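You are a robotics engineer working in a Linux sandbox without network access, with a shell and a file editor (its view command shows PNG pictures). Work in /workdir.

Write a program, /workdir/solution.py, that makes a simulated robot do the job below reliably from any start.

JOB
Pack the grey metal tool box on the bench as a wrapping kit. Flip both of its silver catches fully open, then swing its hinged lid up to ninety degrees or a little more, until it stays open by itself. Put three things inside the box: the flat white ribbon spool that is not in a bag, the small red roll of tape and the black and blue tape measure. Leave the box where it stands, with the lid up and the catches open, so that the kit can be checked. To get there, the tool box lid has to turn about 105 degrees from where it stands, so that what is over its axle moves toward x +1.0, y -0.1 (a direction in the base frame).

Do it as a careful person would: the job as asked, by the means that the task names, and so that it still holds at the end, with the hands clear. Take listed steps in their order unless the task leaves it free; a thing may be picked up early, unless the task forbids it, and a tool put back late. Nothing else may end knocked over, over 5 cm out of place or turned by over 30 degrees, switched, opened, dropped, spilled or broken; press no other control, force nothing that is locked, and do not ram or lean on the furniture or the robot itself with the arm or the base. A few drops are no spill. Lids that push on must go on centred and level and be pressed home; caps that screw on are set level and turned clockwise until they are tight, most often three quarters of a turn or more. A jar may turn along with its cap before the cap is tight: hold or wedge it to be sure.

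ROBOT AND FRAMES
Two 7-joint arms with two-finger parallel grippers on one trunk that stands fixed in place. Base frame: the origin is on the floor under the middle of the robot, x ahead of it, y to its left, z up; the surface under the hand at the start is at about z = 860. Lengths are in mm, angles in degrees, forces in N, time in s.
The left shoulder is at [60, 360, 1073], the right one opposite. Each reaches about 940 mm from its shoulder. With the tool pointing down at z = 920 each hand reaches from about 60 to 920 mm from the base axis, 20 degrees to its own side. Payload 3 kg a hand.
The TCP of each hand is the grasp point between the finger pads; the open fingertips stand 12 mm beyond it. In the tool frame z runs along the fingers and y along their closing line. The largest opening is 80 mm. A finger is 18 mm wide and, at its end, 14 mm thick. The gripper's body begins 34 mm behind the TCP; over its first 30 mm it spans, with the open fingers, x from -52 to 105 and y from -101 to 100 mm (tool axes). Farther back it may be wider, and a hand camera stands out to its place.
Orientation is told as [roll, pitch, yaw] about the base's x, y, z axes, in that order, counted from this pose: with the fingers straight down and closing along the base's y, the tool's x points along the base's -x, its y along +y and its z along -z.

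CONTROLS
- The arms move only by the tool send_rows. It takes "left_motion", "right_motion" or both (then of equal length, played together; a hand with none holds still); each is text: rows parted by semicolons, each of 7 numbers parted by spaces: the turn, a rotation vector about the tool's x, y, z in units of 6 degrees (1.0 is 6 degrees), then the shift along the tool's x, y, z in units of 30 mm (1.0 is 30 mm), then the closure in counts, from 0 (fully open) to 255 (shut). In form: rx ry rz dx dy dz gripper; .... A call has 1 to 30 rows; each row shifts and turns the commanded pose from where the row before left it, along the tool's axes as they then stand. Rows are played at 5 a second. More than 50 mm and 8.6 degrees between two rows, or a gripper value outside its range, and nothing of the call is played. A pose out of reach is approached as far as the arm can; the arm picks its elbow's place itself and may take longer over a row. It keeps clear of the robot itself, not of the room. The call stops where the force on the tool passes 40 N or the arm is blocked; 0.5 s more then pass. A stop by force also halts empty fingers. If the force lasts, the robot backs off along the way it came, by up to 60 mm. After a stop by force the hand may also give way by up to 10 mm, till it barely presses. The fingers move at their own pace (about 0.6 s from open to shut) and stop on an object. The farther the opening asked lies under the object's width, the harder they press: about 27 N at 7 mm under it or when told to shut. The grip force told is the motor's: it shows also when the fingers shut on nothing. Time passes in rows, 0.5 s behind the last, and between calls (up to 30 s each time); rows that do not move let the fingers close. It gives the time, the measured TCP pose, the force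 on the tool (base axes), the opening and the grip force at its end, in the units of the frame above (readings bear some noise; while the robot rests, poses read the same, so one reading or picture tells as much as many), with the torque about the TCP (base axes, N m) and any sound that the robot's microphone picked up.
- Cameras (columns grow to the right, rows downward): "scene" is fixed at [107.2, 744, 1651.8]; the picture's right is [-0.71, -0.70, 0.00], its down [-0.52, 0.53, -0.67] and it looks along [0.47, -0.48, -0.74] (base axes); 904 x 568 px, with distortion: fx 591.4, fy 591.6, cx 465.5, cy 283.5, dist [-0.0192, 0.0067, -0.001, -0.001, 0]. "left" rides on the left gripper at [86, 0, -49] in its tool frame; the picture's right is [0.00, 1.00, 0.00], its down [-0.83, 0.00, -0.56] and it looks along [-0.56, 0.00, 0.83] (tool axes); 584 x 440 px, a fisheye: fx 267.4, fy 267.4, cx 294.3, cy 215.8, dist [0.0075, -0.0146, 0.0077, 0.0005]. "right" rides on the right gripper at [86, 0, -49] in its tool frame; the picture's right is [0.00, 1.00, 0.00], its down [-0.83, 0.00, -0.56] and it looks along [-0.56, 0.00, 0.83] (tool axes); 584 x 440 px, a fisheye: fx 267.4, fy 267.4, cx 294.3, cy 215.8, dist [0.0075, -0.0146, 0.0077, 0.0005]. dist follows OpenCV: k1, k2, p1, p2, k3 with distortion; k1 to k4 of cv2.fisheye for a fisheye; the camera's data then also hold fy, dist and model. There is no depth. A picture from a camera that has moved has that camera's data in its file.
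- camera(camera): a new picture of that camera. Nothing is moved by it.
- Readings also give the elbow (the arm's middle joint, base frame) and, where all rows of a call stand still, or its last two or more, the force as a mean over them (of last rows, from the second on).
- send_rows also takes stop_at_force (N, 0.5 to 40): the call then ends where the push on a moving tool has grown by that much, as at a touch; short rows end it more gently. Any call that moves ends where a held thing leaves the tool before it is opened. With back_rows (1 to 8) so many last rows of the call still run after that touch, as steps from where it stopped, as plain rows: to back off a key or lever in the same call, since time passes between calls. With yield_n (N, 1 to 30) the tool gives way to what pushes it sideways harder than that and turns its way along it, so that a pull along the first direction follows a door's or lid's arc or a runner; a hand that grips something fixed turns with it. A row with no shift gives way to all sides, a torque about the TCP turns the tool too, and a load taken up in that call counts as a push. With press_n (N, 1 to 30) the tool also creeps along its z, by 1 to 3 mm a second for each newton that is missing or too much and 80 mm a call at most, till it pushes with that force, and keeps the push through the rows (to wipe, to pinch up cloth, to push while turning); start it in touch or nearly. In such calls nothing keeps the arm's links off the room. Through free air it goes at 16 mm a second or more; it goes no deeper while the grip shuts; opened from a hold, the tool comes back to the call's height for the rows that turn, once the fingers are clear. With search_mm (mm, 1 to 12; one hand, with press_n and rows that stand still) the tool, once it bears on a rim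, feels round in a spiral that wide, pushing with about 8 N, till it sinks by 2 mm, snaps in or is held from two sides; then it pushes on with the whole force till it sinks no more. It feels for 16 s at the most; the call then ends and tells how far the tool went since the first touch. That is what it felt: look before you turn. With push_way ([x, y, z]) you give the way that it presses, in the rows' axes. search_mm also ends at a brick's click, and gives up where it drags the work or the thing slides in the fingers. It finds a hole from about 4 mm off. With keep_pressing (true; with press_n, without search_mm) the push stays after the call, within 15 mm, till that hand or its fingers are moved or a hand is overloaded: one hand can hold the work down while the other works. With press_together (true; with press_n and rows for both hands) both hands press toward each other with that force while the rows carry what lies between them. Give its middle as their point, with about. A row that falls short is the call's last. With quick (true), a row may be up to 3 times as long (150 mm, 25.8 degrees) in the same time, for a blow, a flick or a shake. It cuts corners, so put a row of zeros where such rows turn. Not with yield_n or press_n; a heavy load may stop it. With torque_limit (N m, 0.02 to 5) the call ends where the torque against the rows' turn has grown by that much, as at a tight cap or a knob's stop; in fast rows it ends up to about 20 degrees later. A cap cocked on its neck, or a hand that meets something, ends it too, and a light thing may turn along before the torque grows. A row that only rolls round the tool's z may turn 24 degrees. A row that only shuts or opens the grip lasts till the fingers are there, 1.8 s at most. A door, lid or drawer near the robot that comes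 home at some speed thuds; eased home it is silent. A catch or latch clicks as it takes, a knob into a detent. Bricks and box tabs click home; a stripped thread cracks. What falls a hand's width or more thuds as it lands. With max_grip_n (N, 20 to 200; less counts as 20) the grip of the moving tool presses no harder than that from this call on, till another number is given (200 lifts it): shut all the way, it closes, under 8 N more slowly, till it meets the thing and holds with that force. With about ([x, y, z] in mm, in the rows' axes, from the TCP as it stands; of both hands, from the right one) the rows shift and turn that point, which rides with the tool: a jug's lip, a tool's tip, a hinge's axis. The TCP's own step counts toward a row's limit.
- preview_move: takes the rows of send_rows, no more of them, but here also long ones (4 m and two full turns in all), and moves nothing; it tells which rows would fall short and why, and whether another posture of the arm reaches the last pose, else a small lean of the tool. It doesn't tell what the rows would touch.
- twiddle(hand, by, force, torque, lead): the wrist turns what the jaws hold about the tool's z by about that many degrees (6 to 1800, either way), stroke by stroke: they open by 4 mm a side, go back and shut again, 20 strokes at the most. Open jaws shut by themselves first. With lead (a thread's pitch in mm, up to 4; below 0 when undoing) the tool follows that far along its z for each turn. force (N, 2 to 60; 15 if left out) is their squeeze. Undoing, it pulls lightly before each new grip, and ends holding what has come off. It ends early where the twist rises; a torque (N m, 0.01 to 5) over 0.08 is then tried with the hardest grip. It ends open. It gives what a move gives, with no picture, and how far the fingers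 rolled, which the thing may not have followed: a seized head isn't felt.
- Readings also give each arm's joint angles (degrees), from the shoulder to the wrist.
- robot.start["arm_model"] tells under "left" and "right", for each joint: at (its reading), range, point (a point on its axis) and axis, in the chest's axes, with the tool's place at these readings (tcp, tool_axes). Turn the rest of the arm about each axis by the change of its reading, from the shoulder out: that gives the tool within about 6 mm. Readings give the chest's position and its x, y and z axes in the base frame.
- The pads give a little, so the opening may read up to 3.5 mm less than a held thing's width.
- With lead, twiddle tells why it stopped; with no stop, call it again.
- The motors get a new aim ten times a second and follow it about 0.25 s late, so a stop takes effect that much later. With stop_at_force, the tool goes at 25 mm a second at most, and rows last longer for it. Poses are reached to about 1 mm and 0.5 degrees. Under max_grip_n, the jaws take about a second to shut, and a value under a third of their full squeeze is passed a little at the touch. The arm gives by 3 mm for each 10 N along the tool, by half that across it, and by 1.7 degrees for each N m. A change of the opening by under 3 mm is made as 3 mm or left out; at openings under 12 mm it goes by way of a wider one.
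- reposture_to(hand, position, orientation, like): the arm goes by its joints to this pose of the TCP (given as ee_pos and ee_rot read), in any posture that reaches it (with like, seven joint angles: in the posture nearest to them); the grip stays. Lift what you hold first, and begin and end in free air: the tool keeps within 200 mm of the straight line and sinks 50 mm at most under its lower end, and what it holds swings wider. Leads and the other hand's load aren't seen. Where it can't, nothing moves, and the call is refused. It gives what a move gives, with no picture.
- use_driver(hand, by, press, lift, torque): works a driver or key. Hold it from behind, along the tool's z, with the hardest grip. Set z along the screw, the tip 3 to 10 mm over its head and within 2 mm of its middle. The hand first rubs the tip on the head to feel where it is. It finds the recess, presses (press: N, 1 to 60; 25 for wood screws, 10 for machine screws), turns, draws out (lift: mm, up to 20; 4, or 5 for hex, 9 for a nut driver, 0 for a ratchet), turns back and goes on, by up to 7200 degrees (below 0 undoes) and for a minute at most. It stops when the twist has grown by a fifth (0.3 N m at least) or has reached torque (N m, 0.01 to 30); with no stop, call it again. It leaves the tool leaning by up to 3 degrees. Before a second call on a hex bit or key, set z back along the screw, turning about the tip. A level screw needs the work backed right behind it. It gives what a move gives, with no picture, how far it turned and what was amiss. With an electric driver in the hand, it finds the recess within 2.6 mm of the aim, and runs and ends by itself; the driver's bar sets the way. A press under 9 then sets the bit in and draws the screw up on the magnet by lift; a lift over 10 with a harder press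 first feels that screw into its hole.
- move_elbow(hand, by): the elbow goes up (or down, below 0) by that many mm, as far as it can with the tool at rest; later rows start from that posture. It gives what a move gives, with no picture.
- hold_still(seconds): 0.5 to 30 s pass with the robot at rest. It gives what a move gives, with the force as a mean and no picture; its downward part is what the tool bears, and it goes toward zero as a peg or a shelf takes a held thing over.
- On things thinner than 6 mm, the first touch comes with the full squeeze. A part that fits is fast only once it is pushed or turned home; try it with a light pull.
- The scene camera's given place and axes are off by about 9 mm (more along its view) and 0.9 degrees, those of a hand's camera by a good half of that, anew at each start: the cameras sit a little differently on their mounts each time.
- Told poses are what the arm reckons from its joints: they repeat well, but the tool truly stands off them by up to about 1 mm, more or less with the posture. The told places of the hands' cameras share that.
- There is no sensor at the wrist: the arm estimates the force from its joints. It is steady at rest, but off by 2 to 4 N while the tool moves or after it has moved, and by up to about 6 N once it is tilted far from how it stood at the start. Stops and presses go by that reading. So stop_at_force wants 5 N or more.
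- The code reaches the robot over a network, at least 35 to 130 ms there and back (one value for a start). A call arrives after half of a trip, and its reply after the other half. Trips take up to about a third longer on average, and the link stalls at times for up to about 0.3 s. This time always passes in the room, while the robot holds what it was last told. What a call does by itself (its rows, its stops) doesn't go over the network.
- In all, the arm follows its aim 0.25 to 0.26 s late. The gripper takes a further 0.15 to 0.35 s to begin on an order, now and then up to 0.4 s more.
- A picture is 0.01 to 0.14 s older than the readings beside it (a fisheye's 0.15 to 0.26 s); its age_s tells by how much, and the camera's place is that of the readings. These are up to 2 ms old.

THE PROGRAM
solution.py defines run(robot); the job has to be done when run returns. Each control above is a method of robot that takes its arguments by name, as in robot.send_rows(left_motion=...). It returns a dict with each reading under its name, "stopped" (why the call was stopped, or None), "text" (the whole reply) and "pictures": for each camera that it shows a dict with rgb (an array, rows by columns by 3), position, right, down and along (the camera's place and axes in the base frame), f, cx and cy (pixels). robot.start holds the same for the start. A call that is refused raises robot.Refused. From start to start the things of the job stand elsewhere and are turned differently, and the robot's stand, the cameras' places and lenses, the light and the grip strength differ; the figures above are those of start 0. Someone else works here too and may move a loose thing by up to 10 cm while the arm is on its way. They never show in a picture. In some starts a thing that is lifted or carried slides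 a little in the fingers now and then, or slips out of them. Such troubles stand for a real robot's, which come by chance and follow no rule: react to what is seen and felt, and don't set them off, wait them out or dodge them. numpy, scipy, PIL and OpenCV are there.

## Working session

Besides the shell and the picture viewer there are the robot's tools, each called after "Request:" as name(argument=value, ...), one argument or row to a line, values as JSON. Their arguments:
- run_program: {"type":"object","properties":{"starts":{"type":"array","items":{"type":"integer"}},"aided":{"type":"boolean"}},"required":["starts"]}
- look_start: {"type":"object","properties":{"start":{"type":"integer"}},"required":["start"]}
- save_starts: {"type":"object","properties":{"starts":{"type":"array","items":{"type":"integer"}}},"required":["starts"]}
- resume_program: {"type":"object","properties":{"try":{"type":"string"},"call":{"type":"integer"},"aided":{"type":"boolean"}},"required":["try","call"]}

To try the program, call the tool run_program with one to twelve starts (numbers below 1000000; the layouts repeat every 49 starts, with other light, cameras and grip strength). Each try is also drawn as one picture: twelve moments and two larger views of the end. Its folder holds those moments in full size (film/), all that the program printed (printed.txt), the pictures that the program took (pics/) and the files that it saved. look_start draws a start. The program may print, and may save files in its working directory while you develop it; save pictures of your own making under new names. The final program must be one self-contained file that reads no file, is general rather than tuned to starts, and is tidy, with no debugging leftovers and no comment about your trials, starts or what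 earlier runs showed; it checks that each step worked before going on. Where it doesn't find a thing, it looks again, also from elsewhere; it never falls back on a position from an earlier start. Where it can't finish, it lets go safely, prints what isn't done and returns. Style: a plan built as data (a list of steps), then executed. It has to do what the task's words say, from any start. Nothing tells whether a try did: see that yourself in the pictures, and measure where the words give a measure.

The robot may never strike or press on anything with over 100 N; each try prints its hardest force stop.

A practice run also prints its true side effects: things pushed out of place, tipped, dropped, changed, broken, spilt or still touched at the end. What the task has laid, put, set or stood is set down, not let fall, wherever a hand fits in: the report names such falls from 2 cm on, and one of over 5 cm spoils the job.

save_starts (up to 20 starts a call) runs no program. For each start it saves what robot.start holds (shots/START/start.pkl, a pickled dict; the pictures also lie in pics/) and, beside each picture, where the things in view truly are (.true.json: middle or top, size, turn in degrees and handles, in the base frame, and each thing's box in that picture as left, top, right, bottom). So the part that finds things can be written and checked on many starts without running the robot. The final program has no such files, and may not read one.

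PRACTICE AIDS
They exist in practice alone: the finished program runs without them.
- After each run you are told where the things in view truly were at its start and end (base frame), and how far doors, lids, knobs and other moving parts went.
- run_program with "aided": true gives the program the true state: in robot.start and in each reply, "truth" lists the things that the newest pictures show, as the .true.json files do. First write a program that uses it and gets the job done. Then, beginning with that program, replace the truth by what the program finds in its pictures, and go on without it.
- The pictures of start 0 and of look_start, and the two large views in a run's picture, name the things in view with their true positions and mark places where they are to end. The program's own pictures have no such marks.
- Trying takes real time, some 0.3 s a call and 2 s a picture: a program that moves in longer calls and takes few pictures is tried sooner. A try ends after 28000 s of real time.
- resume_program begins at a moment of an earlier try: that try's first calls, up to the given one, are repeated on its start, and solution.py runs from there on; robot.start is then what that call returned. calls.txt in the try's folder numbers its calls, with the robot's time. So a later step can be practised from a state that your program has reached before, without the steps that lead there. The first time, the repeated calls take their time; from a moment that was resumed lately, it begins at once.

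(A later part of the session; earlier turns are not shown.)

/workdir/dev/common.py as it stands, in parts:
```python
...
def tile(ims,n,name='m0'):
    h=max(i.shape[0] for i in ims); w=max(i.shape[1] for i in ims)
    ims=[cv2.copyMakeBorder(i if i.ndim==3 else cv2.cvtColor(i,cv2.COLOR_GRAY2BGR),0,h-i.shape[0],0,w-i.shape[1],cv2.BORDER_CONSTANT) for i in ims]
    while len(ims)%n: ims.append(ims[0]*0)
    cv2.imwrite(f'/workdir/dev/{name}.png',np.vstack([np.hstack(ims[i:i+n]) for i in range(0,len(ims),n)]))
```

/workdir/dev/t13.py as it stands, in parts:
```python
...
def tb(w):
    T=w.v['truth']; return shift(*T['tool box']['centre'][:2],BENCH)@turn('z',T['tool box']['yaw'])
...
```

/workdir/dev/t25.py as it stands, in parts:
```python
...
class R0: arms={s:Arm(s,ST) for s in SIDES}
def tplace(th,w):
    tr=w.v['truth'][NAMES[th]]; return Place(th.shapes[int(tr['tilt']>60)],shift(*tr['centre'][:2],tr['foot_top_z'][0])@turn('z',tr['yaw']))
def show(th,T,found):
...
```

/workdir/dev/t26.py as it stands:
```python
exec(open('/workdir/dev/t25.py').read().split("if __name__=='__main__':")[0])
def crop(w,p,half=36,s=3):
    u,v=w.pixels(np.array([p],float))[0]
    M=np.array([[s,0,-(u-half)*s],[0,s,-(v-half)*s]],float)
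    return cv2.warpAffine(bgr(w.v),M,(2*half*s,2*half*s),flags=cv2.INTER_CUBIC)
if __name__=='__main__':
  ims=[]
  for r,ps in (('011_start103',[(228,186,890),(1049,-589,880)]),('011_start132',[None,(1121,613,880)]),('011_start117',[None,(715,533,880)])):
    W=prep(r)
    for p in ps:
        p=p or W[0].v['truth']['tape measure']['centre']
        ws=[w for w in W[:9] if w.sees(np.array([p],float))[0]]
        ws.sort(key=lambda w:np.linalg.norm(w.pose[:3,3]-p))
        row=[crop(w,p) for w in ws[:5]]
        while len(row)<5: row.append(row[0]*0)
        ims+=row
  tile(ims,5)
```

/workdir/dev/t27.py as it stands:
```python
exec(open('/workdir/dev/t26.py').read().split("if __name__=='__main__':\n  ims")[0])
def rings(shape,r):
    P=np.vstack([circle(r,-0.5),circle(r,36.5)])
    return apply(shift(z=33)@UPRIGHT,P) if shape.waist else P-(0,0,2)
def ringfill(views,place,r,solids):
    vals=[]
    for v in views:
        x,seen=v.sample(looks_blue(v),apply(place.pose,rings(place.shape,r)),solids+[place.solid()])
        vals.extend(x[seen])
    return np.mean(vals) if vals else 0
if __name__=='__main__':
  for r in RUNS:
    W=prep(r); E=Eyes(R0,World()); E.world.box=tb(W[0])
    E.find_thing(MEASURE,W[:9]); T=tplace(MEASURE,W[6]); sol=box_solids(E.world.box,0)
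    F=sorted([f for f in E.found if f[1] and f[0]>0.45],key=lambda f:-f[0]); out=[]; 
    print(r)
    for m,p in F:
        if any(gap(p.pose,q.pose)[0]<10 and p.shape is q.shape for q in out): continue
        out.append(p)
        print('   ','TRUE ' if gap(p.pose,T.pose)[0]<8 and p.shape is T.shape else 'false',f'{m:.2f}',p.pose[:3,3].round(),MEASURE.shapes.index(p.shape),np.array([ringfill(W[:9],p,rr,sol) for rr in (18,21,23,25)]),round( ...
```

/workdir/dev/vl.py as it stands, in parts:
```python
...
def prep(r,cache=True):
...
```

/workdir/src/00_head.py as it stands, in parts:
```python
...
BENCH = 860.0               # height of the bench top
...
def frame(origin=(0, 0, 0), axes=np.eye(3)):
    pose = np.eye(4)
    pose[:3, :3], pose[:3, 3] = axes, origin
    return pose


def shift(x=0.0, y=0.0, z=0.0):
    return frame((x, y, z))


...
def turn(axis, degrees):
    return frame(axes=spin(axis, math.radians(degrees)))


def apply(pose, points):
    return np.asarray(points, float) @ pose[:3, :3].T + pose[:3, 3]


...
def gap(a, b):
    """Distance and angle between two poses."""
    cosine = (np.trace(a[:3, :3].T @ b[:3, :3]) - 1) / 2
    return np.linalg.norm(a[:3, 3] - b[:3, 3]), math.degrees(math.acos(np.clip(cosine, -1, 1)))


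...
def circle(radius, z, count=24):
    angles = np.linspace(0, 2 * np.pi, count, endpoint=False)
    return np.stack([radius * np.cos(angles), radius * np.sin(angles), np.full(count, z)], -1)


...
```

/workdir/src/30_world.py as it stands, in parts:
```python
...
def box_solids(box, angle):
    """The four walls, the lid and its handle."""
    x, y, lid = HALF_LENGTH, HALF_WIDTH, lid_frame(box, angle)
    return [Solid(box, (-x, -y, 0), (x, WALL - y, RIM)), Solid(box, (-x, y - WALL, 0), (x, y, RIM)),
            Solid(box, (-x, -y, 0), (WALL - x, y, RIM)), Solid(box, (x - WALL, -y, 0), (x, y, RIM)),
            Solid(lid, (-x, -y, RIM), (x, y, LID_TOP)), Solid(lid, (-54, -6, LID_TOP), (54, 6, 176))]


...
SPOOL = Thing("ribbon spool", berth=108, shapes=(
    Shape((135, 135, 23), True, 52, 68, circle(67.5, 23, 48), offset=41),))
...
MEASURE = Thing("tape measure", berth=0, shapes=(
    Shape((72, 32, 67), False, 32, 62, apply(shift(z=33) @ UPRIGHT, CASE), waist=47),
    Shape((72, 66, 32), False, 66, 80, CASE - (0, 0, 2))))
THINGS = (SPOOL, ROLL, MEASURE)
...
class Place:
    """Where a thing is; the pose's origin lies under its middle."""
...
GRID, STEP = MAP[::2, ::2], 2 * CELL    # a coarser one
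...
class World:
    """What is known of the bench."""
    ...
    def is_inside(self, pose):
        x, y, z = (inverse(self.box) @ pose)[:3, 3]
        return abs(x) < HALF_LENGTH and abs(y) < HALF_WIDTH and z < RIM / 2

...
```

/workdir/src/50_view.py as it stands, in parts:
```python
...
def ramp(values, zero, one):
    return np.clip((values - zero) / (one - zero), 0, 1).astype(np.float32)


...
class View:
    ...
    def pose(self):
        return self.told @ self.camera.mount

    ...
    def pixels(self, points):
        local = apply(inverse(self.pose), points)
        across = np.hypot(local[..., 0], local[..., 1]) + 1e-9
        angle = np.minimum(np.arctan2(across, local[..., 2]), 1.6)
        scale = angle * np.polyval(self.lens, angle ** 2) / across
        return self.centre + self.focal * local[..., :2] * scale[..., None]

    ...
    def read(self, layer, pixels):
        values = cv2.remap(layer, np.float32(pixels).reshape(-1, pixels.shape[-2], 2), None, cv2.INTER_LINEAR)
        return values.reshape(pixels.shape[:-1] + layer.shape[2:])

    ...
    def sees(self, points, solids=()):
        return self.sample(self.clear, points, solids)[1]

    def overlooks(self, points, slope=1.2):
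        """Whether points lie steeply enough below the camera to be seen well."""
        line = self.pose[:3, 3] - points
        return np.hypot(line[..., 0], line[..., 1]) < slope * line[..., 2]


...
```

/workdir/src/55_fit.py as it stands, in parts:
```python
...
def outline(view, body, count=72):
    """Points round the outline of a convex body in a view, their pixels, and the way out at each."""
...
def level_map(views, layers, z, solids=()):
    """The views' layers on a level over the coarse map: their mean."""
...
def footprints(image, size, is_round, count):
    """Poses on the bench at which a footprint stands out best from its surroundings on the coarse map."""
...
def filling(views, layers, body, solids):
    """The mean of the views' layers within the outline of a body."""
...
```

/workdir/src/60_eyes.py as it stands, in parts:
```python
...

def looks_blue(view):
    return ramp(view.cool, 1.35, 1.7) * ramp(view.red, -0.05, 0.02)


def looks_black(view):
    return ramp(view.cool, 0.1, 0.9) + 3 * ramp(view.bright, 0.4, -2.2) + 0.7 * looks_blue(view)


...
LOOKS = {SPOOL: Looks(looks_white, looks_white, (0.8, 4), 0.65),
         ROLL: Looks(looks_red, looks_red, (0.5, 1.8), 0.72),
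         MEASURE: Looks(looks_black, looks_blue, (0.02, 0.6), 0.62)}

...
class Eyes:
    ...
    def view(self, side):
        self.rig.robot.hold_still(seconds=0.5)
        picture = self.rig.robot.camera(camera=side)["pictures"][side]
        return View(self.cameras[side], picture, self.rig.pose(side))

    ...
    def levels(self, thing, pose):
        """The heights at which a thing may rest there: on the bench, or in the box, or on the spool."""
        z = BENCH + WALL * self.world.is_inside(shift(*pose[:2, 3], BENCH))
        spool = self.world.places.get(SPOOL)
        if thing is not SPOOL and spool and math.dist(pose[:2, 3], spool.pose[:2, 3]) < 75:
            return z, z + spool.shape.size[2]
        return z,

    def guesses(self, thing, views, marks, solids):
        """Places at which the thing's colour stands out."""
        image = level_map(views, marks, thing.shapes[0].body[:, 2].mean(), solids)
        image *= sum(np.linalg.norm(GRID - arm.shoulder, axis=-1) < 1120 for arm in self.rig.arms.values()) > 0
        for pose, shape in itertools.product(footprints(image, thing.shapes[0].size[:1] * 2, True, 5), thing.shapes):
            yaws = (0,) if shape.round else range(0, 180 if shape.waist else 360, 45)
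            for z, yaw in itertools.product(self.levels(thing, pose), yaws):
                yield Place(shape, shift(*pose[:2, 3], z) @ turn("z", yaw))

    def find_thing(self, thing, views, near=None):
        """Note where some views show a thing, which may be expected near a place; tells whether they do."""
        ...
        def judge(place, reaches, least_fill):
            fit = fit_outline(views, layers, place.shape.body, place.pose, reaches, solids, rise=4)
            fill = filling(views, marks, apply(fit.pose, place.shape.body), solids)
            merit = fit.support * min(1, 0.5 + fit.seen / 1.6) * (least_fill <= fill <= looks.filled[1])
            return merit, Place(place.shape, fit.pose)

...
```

```bash
cd /workdir && python3 - <<'EOF'
import re
s=open('src/60_eyes.py').read()
s=s.replace('''def looks_blue(view):
    return ramp(view.cool, 1.35, 1.7) * ramp(view.red, -0.05, 0.02)


def looks_black(view):
    return ramp(view.cool, 0.1, 0.9) + 3 * ramp(view.bright, 0.4, -2.2) + 0.7 * looks_blue(view)
''','''def looks_bluish(view):
    return ramp(view.cool, 1.35, 1.7) * ramp(view.red, -0.05, 0.02)


def looks_blue(view):
    """Above 0 for the tape measure's own blue, and below 0 for a blue nearer to violet."""
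    return looks_bluish(view) * ramp(view.bright, -2.3, -1.8) * (1 - 1.5 * ramp(view.red, 0.08, 0.15))


def looks_black(view):
    return ramp(view.cool, 0.1, 0.9) + 3 * ramp(view.bright, 0.4, -2.2) + 0.7 * looks_bluish(view)
''')
open('src/60_eyes.py','w').write(s)
EOF
cat > dev/t30.py <<'EOF'
exec(open('/workdir/dev/t28.py').read().split("if __name__=='__main__':\n  C={}")[0])
# fills and supports of true things in each single view; best false fit in each single view
import sys
th=THINGS[int(sys.argv[1])]; looks=LOOKS[th]
for r in RUNS:
    W=prep(r); print(r)
    for i,w in enumerate(W):
        if i not in (0,2,5) and i<14: continue
        E=Eyes(R0,World()); E.world.box=tb(W[0]); E.world.lid=w.v['truth']['tool box lid']['now']
        if th is not SPOOL: E.world.places[SPOOL]=tplace(SPOOL,w)
        T=tplace(th,w); sol=box_solids(E.world.box,E.world.lid)
        t=time.time(); ok=E.find_thing(th,[w]); t=time.time()-t
        body=apply(T.pose,T.shape.body); vis=w.sees(outline(w,body)[0],sol).mean()
        fill=filling([w],[looks.mark(w)],body,sol)
        wrong=ok and gap(E.world.places[th].pose,T.pose)[0]>10
        if wrong or (vis>0.7 and not ok and w.overlooks(T.pose[:3,3],1.0)) or len(sys.argv)>2:
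          print('  ',i,w.v['where'][-1][:6],'WRONG' if wrong else ok,f'vis{vis:.2f} d{np.linalg.norm(w.pose[:3,3]-T.pose[:3,3]):.0f} in{int(E.world.is_inside(T.pose))} fill{fill:.2f}',show(th,T,E.found),f'{t:.1f}s')
EOF
python3 - <<'EOF'
s=open('/workdir/src/60_eyes.py').read()
s=s.replace("merit = fit.support * min(1, 0.5 + fit.seen / 1.6) * (least_fill <= fill <= looks.filled[1])","merit = fit.support * min(1, 0.5 + fit.seen / 1.6) * ramp(fill, least_fill / 2, least_fill) * (fill <= looks.filled[1])")
s=s.replace("(0.02, 0.6), 0.62","(0.08, 0.7), 0.6")
open('/workdir/src/60_eyes.py','w').write(s)
EOF
python3 dev/t25.py | grep tape\ m & python3 dev/t30.py 2 > /tmp/o2; wait; cat /tmp/o2
```

```text
    tape m True 2.8 0.76 [ 0.6 -1.6  0. ] 2 / 0.53 [222 200 863] sh1near
    tape m True 2.7 0.86 [-1.  -0.7  0. ] 0 / 0.47 [392  92 864] sh1near
    tape m True 2.7 0.85 [ 1.5 -0.   0. ] -1 / 0.47 [350 316 867] sh1near
    tape m True 2.7 0.71 [-1.4 -1.3  0. ] 2 / 0.57 [210 247 864] sh1near
    tape m True 3.1 0.85 [-0.2 -0.1  0. ] -1 / 0.52 [280 105 863] sh1near
    tape m True 2.4 0.90 [0.1 1.1 0. ] 1 / 0.58 [343 271 858] sh1near
    tape m True 2.9 0.86 [1.1 0.4 0. ] 0 / 0.45 [503  70 867] sh1near
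    tape m True 2.4 0.79 [-0.9  2.3  0. ] 2 / 0.45 [351 -47 868] sh1near
    tape m True 2.2 0.69 [0.2 0.9 0. ] 1 / 0.48 [224 -85 868] sh1near
    tape m True 2.4 0.76 [-1.4 -0.6  0. ] 2 / 0.48 [265 155 860] sh1near
    tape m True 2.4 0.90 [-0.2 -0.9  0. ] -0 / 0.61 [1063 -536  861] sh1
    tape m True 2.3 0.76 [-0.1  0.   0. ] 1 / 0.50 [255 -49 867] sh1near
011_start103
   21 sight False vis1.00 d396 in0 fill0.22 0.56 [-3.4  1.4 -0.5] -4 / 0.41 [219 200 860] sh1near 0.4s
   25 sight False vis1.00 d182 in0 fill0.04 0.41 [1.  0.4 2.9] -0 / 0.35 [250 185 860] sh1near 0.5s
011_start105
   18 sight WRONG vis1.00 d468 in0 fill0.07 0.76 [-0.  -5.4 -0. ] -7 / 0.78 [668 443 860] sh1 0.3s
   22 sight False vis1.00 d191 in0 fill0.03 0.31 [ 17.2 -15.   -0.4] -19 / 0.35 [424  78 861] sh1near 0.4s
011_start111
011_start112
011_start114
   22 sight False vis1.00 d186 in0 fill0.05 0.42 [-0.   0.8  2.2] -0 / 0.36 [309 119 860] sh1near 0.4s
   23 set_do False vis0.79 d373 in1 fill0.16 0.51 [0.7 0.6 0.8] 3 / 0.45 [ 471 -334  864] sh0near 0.6s
011_start117
011_start125
011_start127
   20 look WRONG vis1.00 d593 in0 fill0.16 0.68 [-1.1 -1.6 -0.2] -1 / 0.78 [400  65 860] sh1near 0.3s
   32 set_do WRONG vis0.00 d410 in0 fill0.00 MISS / 0.71 [618 195 860] sh1 0.6s
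   36 look WRONG vis0.83 d432 in1 fill0.17 0.70 [-11.8   0.7   0. ] -1 / 0.45 [ 582 -165  864] sh0 0.9s
011_start132
   27 look False vis0.75 d451 in1 fill0.37 0.52 [5.5 0.3 0.3] -84 / 0.59 [ 548 -203  865] sh1near 0.4s
011_start134
   22 sight False vis1.00 d204 in0 fill0.05 0.51 [1.7 0.9 1.5] 12 / 0.45 [281 124 859] sh1near 0.4s
011_start139
   23 set_do False vis1.00 d414 in1 fill0.22 0.55 [13.1  7.  -0.5] 73 / 0.56 [ 538 -183  863] sh1near 0.3s
011_start142
   0 look False vis1.00 d641 in0 fill0.01 MISS / 0.47 [613 481 860] sh0 0.6s
```

```bash
cd /workdir && python3 - <<'EOF'
s=open('src/60_eyes.py').read()
i=s.index("    def guesses(self")
s=s[:i]+'''    def guesses(self, thing, views):
        """Places within the arms' reach at which the thing's colour stands out."""
        usual, marks = thing.shapes[0], [LOOKS[thing].mark(view) for view in views]
        image = level_map(views, marks, usual.body[:, 2].mean(), self.world.solids(thing))
        image *= sum(np.linalg.norm(GRID - arm.shoulder, axis=-1) < 1120 for arm in self.rig.arms.values()) > 0
        for pose, shape in itertools.product(footprints(image, usual.size[:1] * 2, True, 5), thing.shapes):
            yaws = (0,) if shape.round else range(0, 180 if shape.waist else 360, 45)
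            for z, yaw in itertools.product(self.levels(thing, pose), yaws):
                yield Place(shape, shift(*pose[:2, 3], z) @ turn("z", yaw))

    def settle(self, thing, views, places, reaches, least_fill):
        """Fit a thing at each of some places, and note the best fit; tells whether that is good enough."""
        looks, solids = LOOKS[thing], self.world.solids(thing)
        layers, marks = [looks.body(view) for view in views], [looks.mark(view) for view in views]
        best, found = looks.support, None
        for place in places:
            fit = fit_outline(views, layers, place.shape.body, place.pose, reaches, solids, rise=4)
            fill = filling(views, marks, apply(fit.pose, place.shape.body), solids)
            support = fit.support + 0.2 * self.world.is_inside(fit.pose)    # outlines are faint in the box
            merit = support * min(1, 0.5 + fit.seen / 1.6) * ramp(fill, least_fill / 2, least_fill)
            if merit > best and fill <= looks.filled[1]:
                axes = (place.pose if place.shape.round else fit.pose)[:3, :3]
                best, found = merit, Place(place.shape, frame(fit.pose[:3, 3], axes))
        if found:
            level = min(self.levels(thing, found.pose), key=lambda z: abs(z - found.pose[2, 3]))
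            if found.pose[2, 3] < level + 6:
                found.pose[2, 3] = level
            self.world.places[thing] = found
        return found is not None

    def find_thing(self, thing, views):
        """Seek a thing in all that some views show."""
        return self.settle(thing, views, self.guesses(thing, views), (24, 12, 5, 3), LOOKS[thing].filled[0])

    def follow_thing(self, thing, views):
        """Seek a thing close to where it is thought to be."""
        return thing in self.world.places and self.settle(
            thing, views, [self.world.places[thing]], (12, 5, 3), LOOKS[thing].filled[0] / 4)
'''
open('src/60_eyes.py','w').write(s)
EOF
cat > dev/spy.py <<'EOF'
LOG=[]
_fo,_fl=fit_outline,filling
def fit_outline(*a,**k):
    f=_fo(*a,**k); LOG.append([f,None]); return f
def filling(*a,**k):
    v=_fl(*a,**k); LOG[-1][1]=v; return v
EOF
cat > dev/t31.py <<'EOF'
exec(open('/workdir/dev/t25.py').read().split("if __name__=='__main__':")[0]); exec(open('/workdir/dev/spy.py').read())
rng=np.random.default_rng(0)
rows={}
for r in RUNS:
    W=prep(r)
    for i,w in enumerate(W):
        kind=w.v['where'][-1]
        if kind not in('sight','set_down'): continue
        th=min(THINGS,key=lambda th:np.linalg.norm(tplace(th,w).pose[:2,3]-w.tcp[:2,3])+(0 if kind=='sight' or True else 0))
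        E=Eyes(R0,World()); E.world.box=tb(W[0]); E.world.lid=w.v['truth']['tool box lid']['now']
        inside=E.world.is_inside(shift(*w.tcp[:2,3],BENCH))
        kind=('box' if inside else 'aside') if kind=='set_down' else 'gate' if w.tcp[2,3]>1100 else 'hover'
        for o in THINGS: E.world.places[o]=tplace(o,w)
        T=tplace(th,w)
        if T.shape is MEASURE.shapes[1]: continue
        for d in (3,3,12,20,30,50):
            a=rng.uniform(0,7); E.world.places[th]=Place(T.shape,shift(d*math.cos(a),d*math.sin(a))@T.pose@turn('z',rng.normal(0,d*.7)))
            ok=E.follow_thing(th,[w]); e=gap(E.world.places[th].pose,T.pose)
            rows.setdefault((th.name,kind,d),[]).append((ok,e[0],0 if T.shape.round else e[1],LOG[-1][0].support,LOG[-1][1],LOG[-1][0].seen))
            if d==3 and not ok or ok and e[0]>6 and kind!='box': print(r,i,th.name,kind,d,np.round(rows[th.name,kind,d][-1],2))
for k in sorted(rows):
    a=np.array(rows[k]); o=a[a[:,0]>0]
    print(k,f'{len(o)}/{len(a)}', 'err',o[:,1:3].max(0) if len(o) else '', 'min',o[:,3:].min(0) if len(o) else '')
EOF
python3 dev/t31.py
```

```text
011_start117 20 roll of tape aside 3 [  1.   814.01   0.     1.     0.78   1.  ]
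011_start117 20 roll of tape aside 3 [  1.   814.01   0.     1.     0.78   1.  ]
011_start117 20 roll of tape aside 12 [  1.   814.01   0.     1.     0.78   1.  ]
011_start117 20 roll of tape aside 20 [  1.   814.01   0.     1.     0.78   1.  ]
011_start139 21 tape measure gate 30 [ 1.    6.94 10.91  0.64  0.09  1.  ]
('ribbon spool', 'aside', 3) 4/4 err [1.17 0.  ] min [1.   2.73 1.  ]
('ribbon spool', 'aside', 12) 2/2 err [1.16 0.  ] min [1.   2.73 1.  ]
('ribbon spool', 'aside', 20) 2/2 err [1.18 0.  ] min [1.   2.73 1.  ]
('ribbon spool', 'aside', 30) 2/2 err [1.05 0.  ] min [1.   2.73 1.  ]
('ribbon spool', 'aside', 50) 0/2 err  min 
('ribbon spool', 'box', 3) 26/26 err [2.01 0.  ] min [0.94 2.36 0.71]
('ribbon spool', 'box', 12) 13/13 err [1.91 0.  ] min [0.94 2.36 0.71]
('ribbon spool', 'box', 20) 11/13 err [2.71 0.  ] min [0.48 2.36 0.72]
('ribbon spool', 'box', 30) 2/13 err [0.74 0.  ] min [0.99 2.74 1.  ]
('ribbon spool', 'box', 50) 0/13 err  min 
('ribbon spool', 'gate', 3) 34/34 err [2.73 0.  ] min [0.81 1.78 1.  ]
('ribbon spool', 'gate', 12) 17/17 err [2.7 0. ] min [0.82 1.77 1.  ]
('ribbon spool', 'gate', 20) 17/17 err [2.66 0.  ] min [0.82 1.77 1.  ]
('ribbon spool', 'gate', 30) 2/17 err [1.68 0.  ] min [0.88 2.51 1.  ]
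('ribbon spool', 'gate', 50) 0/17 err  min 
('ribbon spool', 'hover', 3) 34/34 err [3.96 0.  ] min [0.88 1.27 0.89]
('ribbon spool', 'hover', 12) 17/17 err [3.95 0.  ] min [0.88 1.27 0.89]
('ribbon spool', 'hover', 20) 12/17 err [1.86 0.  ] min [0.76 1.28 0.89]
('ribbon spool', 'hover', 30) 2/17 err [3.96 0.  ] min [0.71 1.75 0.89]
('ribbon spool', 'hover', 50) 0/17 err  min 
('roll of tape', 'aside', 3) 6/6 err [814.01   0.  ] min [1.   0.78 1.  ]
('roll of tape', 'aside', 12) 3/3 err [814.01   0.  ] min [1.   0.78 1.  ]
('roll of tape', 'aside', 20) 3/3 err [814.01   0.  ] min [1.   0.78 1.  ]
('roll of tape', 'aside', 30) 1/3 err [2.99 0.  ] min [0.87 0.9  1.  ]
('roll of tape', 'aside', 50) 0/3 err  min 
('roll of tape', 'box', 3) 20/20 err [1.61 0.  ] min [0.86 0.66 1.  ]
('roll of tape', 'box', 12) 10/10 err [1.62 0.  ] min [0.87 0.66 1.  ]
('roll of tape', 'box', 20) 10/10 err [1.64 0.  ] min [0.87 0.66 1.  ]
('roll of tape', 'box', 30) 3/10 err [3.92 0.  ] min [0.64 0.84 1.  ]
('roll of tape', 'box', 50) 0/10 err  min 
('roll of tape', 'gate', 3) 26/26 err [1.9 0. ] min [0.99 0.82 1.  ]
('roll of tape', 'gate', 12) 13/13 err [1.87 0.  ] min [0.98 0.82 1.  ]
('roll of tape', 'gate', 20) 13/13 err [1.9 0. ] min [0.98 0.82 1.  ]
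('roll of tape', 'gate', 30) 1/13 err [2.22 0.  ] min [1.   0.82 1.  ]
('roll of tape', 'gate', 50) 0/13 err  min 
('roll of tape', 'hover', 3) 32/32 err [2.87 0.  ] min [0.88 0.89 0.94]
('roll of tape', 'hover', 12) 16/16 err [2.93 0.  ] min [0.85 0.89 0.96]
('roll of tape', 'hover', 20) 15/16 err [2.86 0.  ] min [0.82 0.89 0.96]
('roll of tape', 'hover', 30) 0/16 err  min 
('roll of tape', 'hover', 50) 0/16 err  min 
('tape measure', 'aside', 3) 2/2 err [2.18 1.33] min [0.79 0.11 1.  ]
('tape measure', 'aside', 12) 1/1 err [2.15 1.11] min [0.79 0.11 1.  ]
('tape measure', 'aside', 20) 1/1 err [2.19 2.04] min [0.8  0.11 1.  ]
('tape measure', 'aside', 30) 0/1 err  min 
('tape measure', 'aside', 50) 0/1 err  min 
('tape measure', 'box', 3) 20/20 err [11.42  9.91] min [0.43 0.17 0.65]
('tape measure', 'box', 12) 7/10 err [12.05 18.85] min [0.45 0.16 0.62]
('tape measure', 'box', 20) 5/10 err [11.9  16.68] min [0.5  0.18 0.78]
('tape measure', 'box', 30) 2/10 err [34.05  2.53] min [0.52 0.16 0.54]
('tape measure', 'box', 50) 0/10 err  min 
('tape measure', 'gate', 3) 32/32 err [4.19 2.  ] min [0.72 0.1  1.  ]
('tape measure', 'gate', 12) 16/16 err [4.21 2.04] min [0.73 0.1  1.  ]
('tape measure', 'gate', 20) 5/16 err [3.36 6.18] min [0.65 0.1  1.  ]
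('tape measure', 'gate', 30) 2/16 err [ 6.94 10.91] min [0.64 0.09 1.  ]
('tape measure', 'gate', 50) 0/16 err  min 
('tape measure', 'hover', 3) 26/26 err [2.5  1.34] min [0.72 0.05 1.  ]
('tape measure', 'hover', 12) 13/13 err [2.69 1.53] min [0.7  0.05 1.  ]
('tape measure', 'hover', 20) 9/13 err [4.74 1.62] min [0.61 0.06 1.  ]
('tape measure', 'hover', 30) 0/13 err  min 
('tape measure', 'hover', 50) 0/13 err  min 
```

```bash
cd /workdir && cat > dev/t32.py <<'EOF'
exec(open('/workdir/dev/t26.py').read().split("if __name__=='__main__':\n  ims")[0]); exec(open('/workdir/dev/spy.py').read())
W=prep('011_start103'); ims=[]
for idx in ([26],[27],[29],[26,27],[29,30],[26,27,29],[28],[31]):
    w=W[idx[-1]]; E=Eyes(R0,World()); E.world.box=tb(W[0]); E.world.lid=105; LOG.clear()
    ok=E.find_thing(MEASURE,[W[i] for i in idx]); T=tplace(MEASURE,w)
    if ok:
        p=E.world.places[MEASURE]; print(idx,MEASURE.shapes.index(p.shape),p.pose[:3,3].round(1),round(math.degrees(math.atan2(p.pose[1,0],p.pose[0,0]))),T.pose[:3,3],w.v['truth']['tape measure']['yaw'])
    else: print(idx,'none')
    for f,fl in sorted(LOG,key=lambda l:-l[0].support)[:5]: print('      ',f.pose[:3,3].round(),round(math.degrees(math.atan2(f.pose[1,0],f.pose[0,0]))),round(f.support,2),round(float(fl),2))
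    im=crop(w,T.pose[:3,3]+(0,0,20),50 if w.tcp[2,3]>1100 else 75,3 if w.tcp[2,3]>1100 else 2)
    if ok:
        half,s=(50,3) if w.tcp[2,3]>1100 else (75,2)
        c=w.pixels(np.array([T.pose[:3,3]+(0,0,20)]))[0]
        for q in (outline(w,apply(p.pose,p.shape.body))[1]-c+half)*s: cv2.circle(im,tuple(int(x) for x in q),1,(0,255,0),-1)
    ims.append(im)
tile(ims,4)
EOF
python3 dev/t32.py
```

```text
[26] 1 [610.9 -14.1 860. ] -100 [609. -12. 860.] 80.0
       [611. -14. 860.] -100 0.89 0.24
       [611. -14. 860.] -100 0.89 0.24
       [618. 435. 860.] -172 0.79 0.03
       [618. 435. 860.] -172 0.79 0.03
       [594. -10. 860.] 81 0.78 0.23
[27] 1 [610.5 -12.8 860. ] -100 [609. -12. 860.] 80.0
       [610. -13. 860.] -100 0.98 0.37
       [610. -13. 860.] -100 0.98 0.37
       [595. -10. 861.] 80 0.7 0.35
       [610. 438. 860.] 152 0.7 0.04
       [608. -14. 860.] 161 0.7 0.37
[29] 1 [610.3 -12.3 860. ] -100 [609. -12. 860.] 80.0
       [610. -12. 860.] -100 0.91 0.39
       [610. -12. 860.] -100 0.91 0.39
       [609. -13. 860.] 160 0.72 0.41
       [609. -13. 860.] 160 0.71 0.41
       [599. -11. 861.] 80 0.65 0.41
[26, 27] 1 [610.2 -13.  860. ] -100 [609. -12. 860.] 80.0
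       [610. -13. 861.] -100 0.92 0.3
       [610. -13. 861.] -100 0.92 0.3
       [594. -10. 860.] 80 0.71 0.28
       [610. -12. 860.] -2 0.68 0.33
       [608. -14. 861.] 161 0.64 0.32
[29, 30] 1 [610.3 -12.7 860. ] -100 [609. -12. 860.] 80.0
       [610. -13. 860.] -100 0.94 0.39
       [610. -13. 860.] -100 0.94 0.39
       [608. -13. 860.] 161 0.7 0.39
       [608. -13. 860.] 161 0.69 0.39
       [612. 424. 859.] 14 0.69 0.03
[26, 27, 29] 1 [610.2 -12.8 860. ] -100 [609. -12. 860.] 80.0
       [610. -13. 861.] -100 0.91 0.34
       [610. -13. 861.] -100 0.91 0.34
       [609. -12. 860.] -1 0.66 0.35
       [608. -14. 861.] 161 0.64 0.35
       [617. 436. 864.] -97 0.64 0.03
[28] 1 [609.4 -12.3 860. ] -100 [609. -12. 860.] 80.0
       [609. -12. 862.] -100 0.95 0.33
       [609. -12. 862.] -100 0.94 0.33
       [581. 235. 860.] 8 0.69 0.01
       [608. -13. 861.] 161 0.66 0.35
       [584. 218. 860.] 9 0.66 0.02
[31] 1 [609.1 -12.4 860. ] -100 [609. -12. 860.] 80.0
       [609. -12. 862.] -100 0.93 0.34
       [609. -12. 862.] -100 0.93 0.34
       [607. -13. 861.] 159 0.66 0.34
       [607. -13. 861.] 161 0.64 0.35
       [609. -12. 861.] -3 0.58 0.35
```

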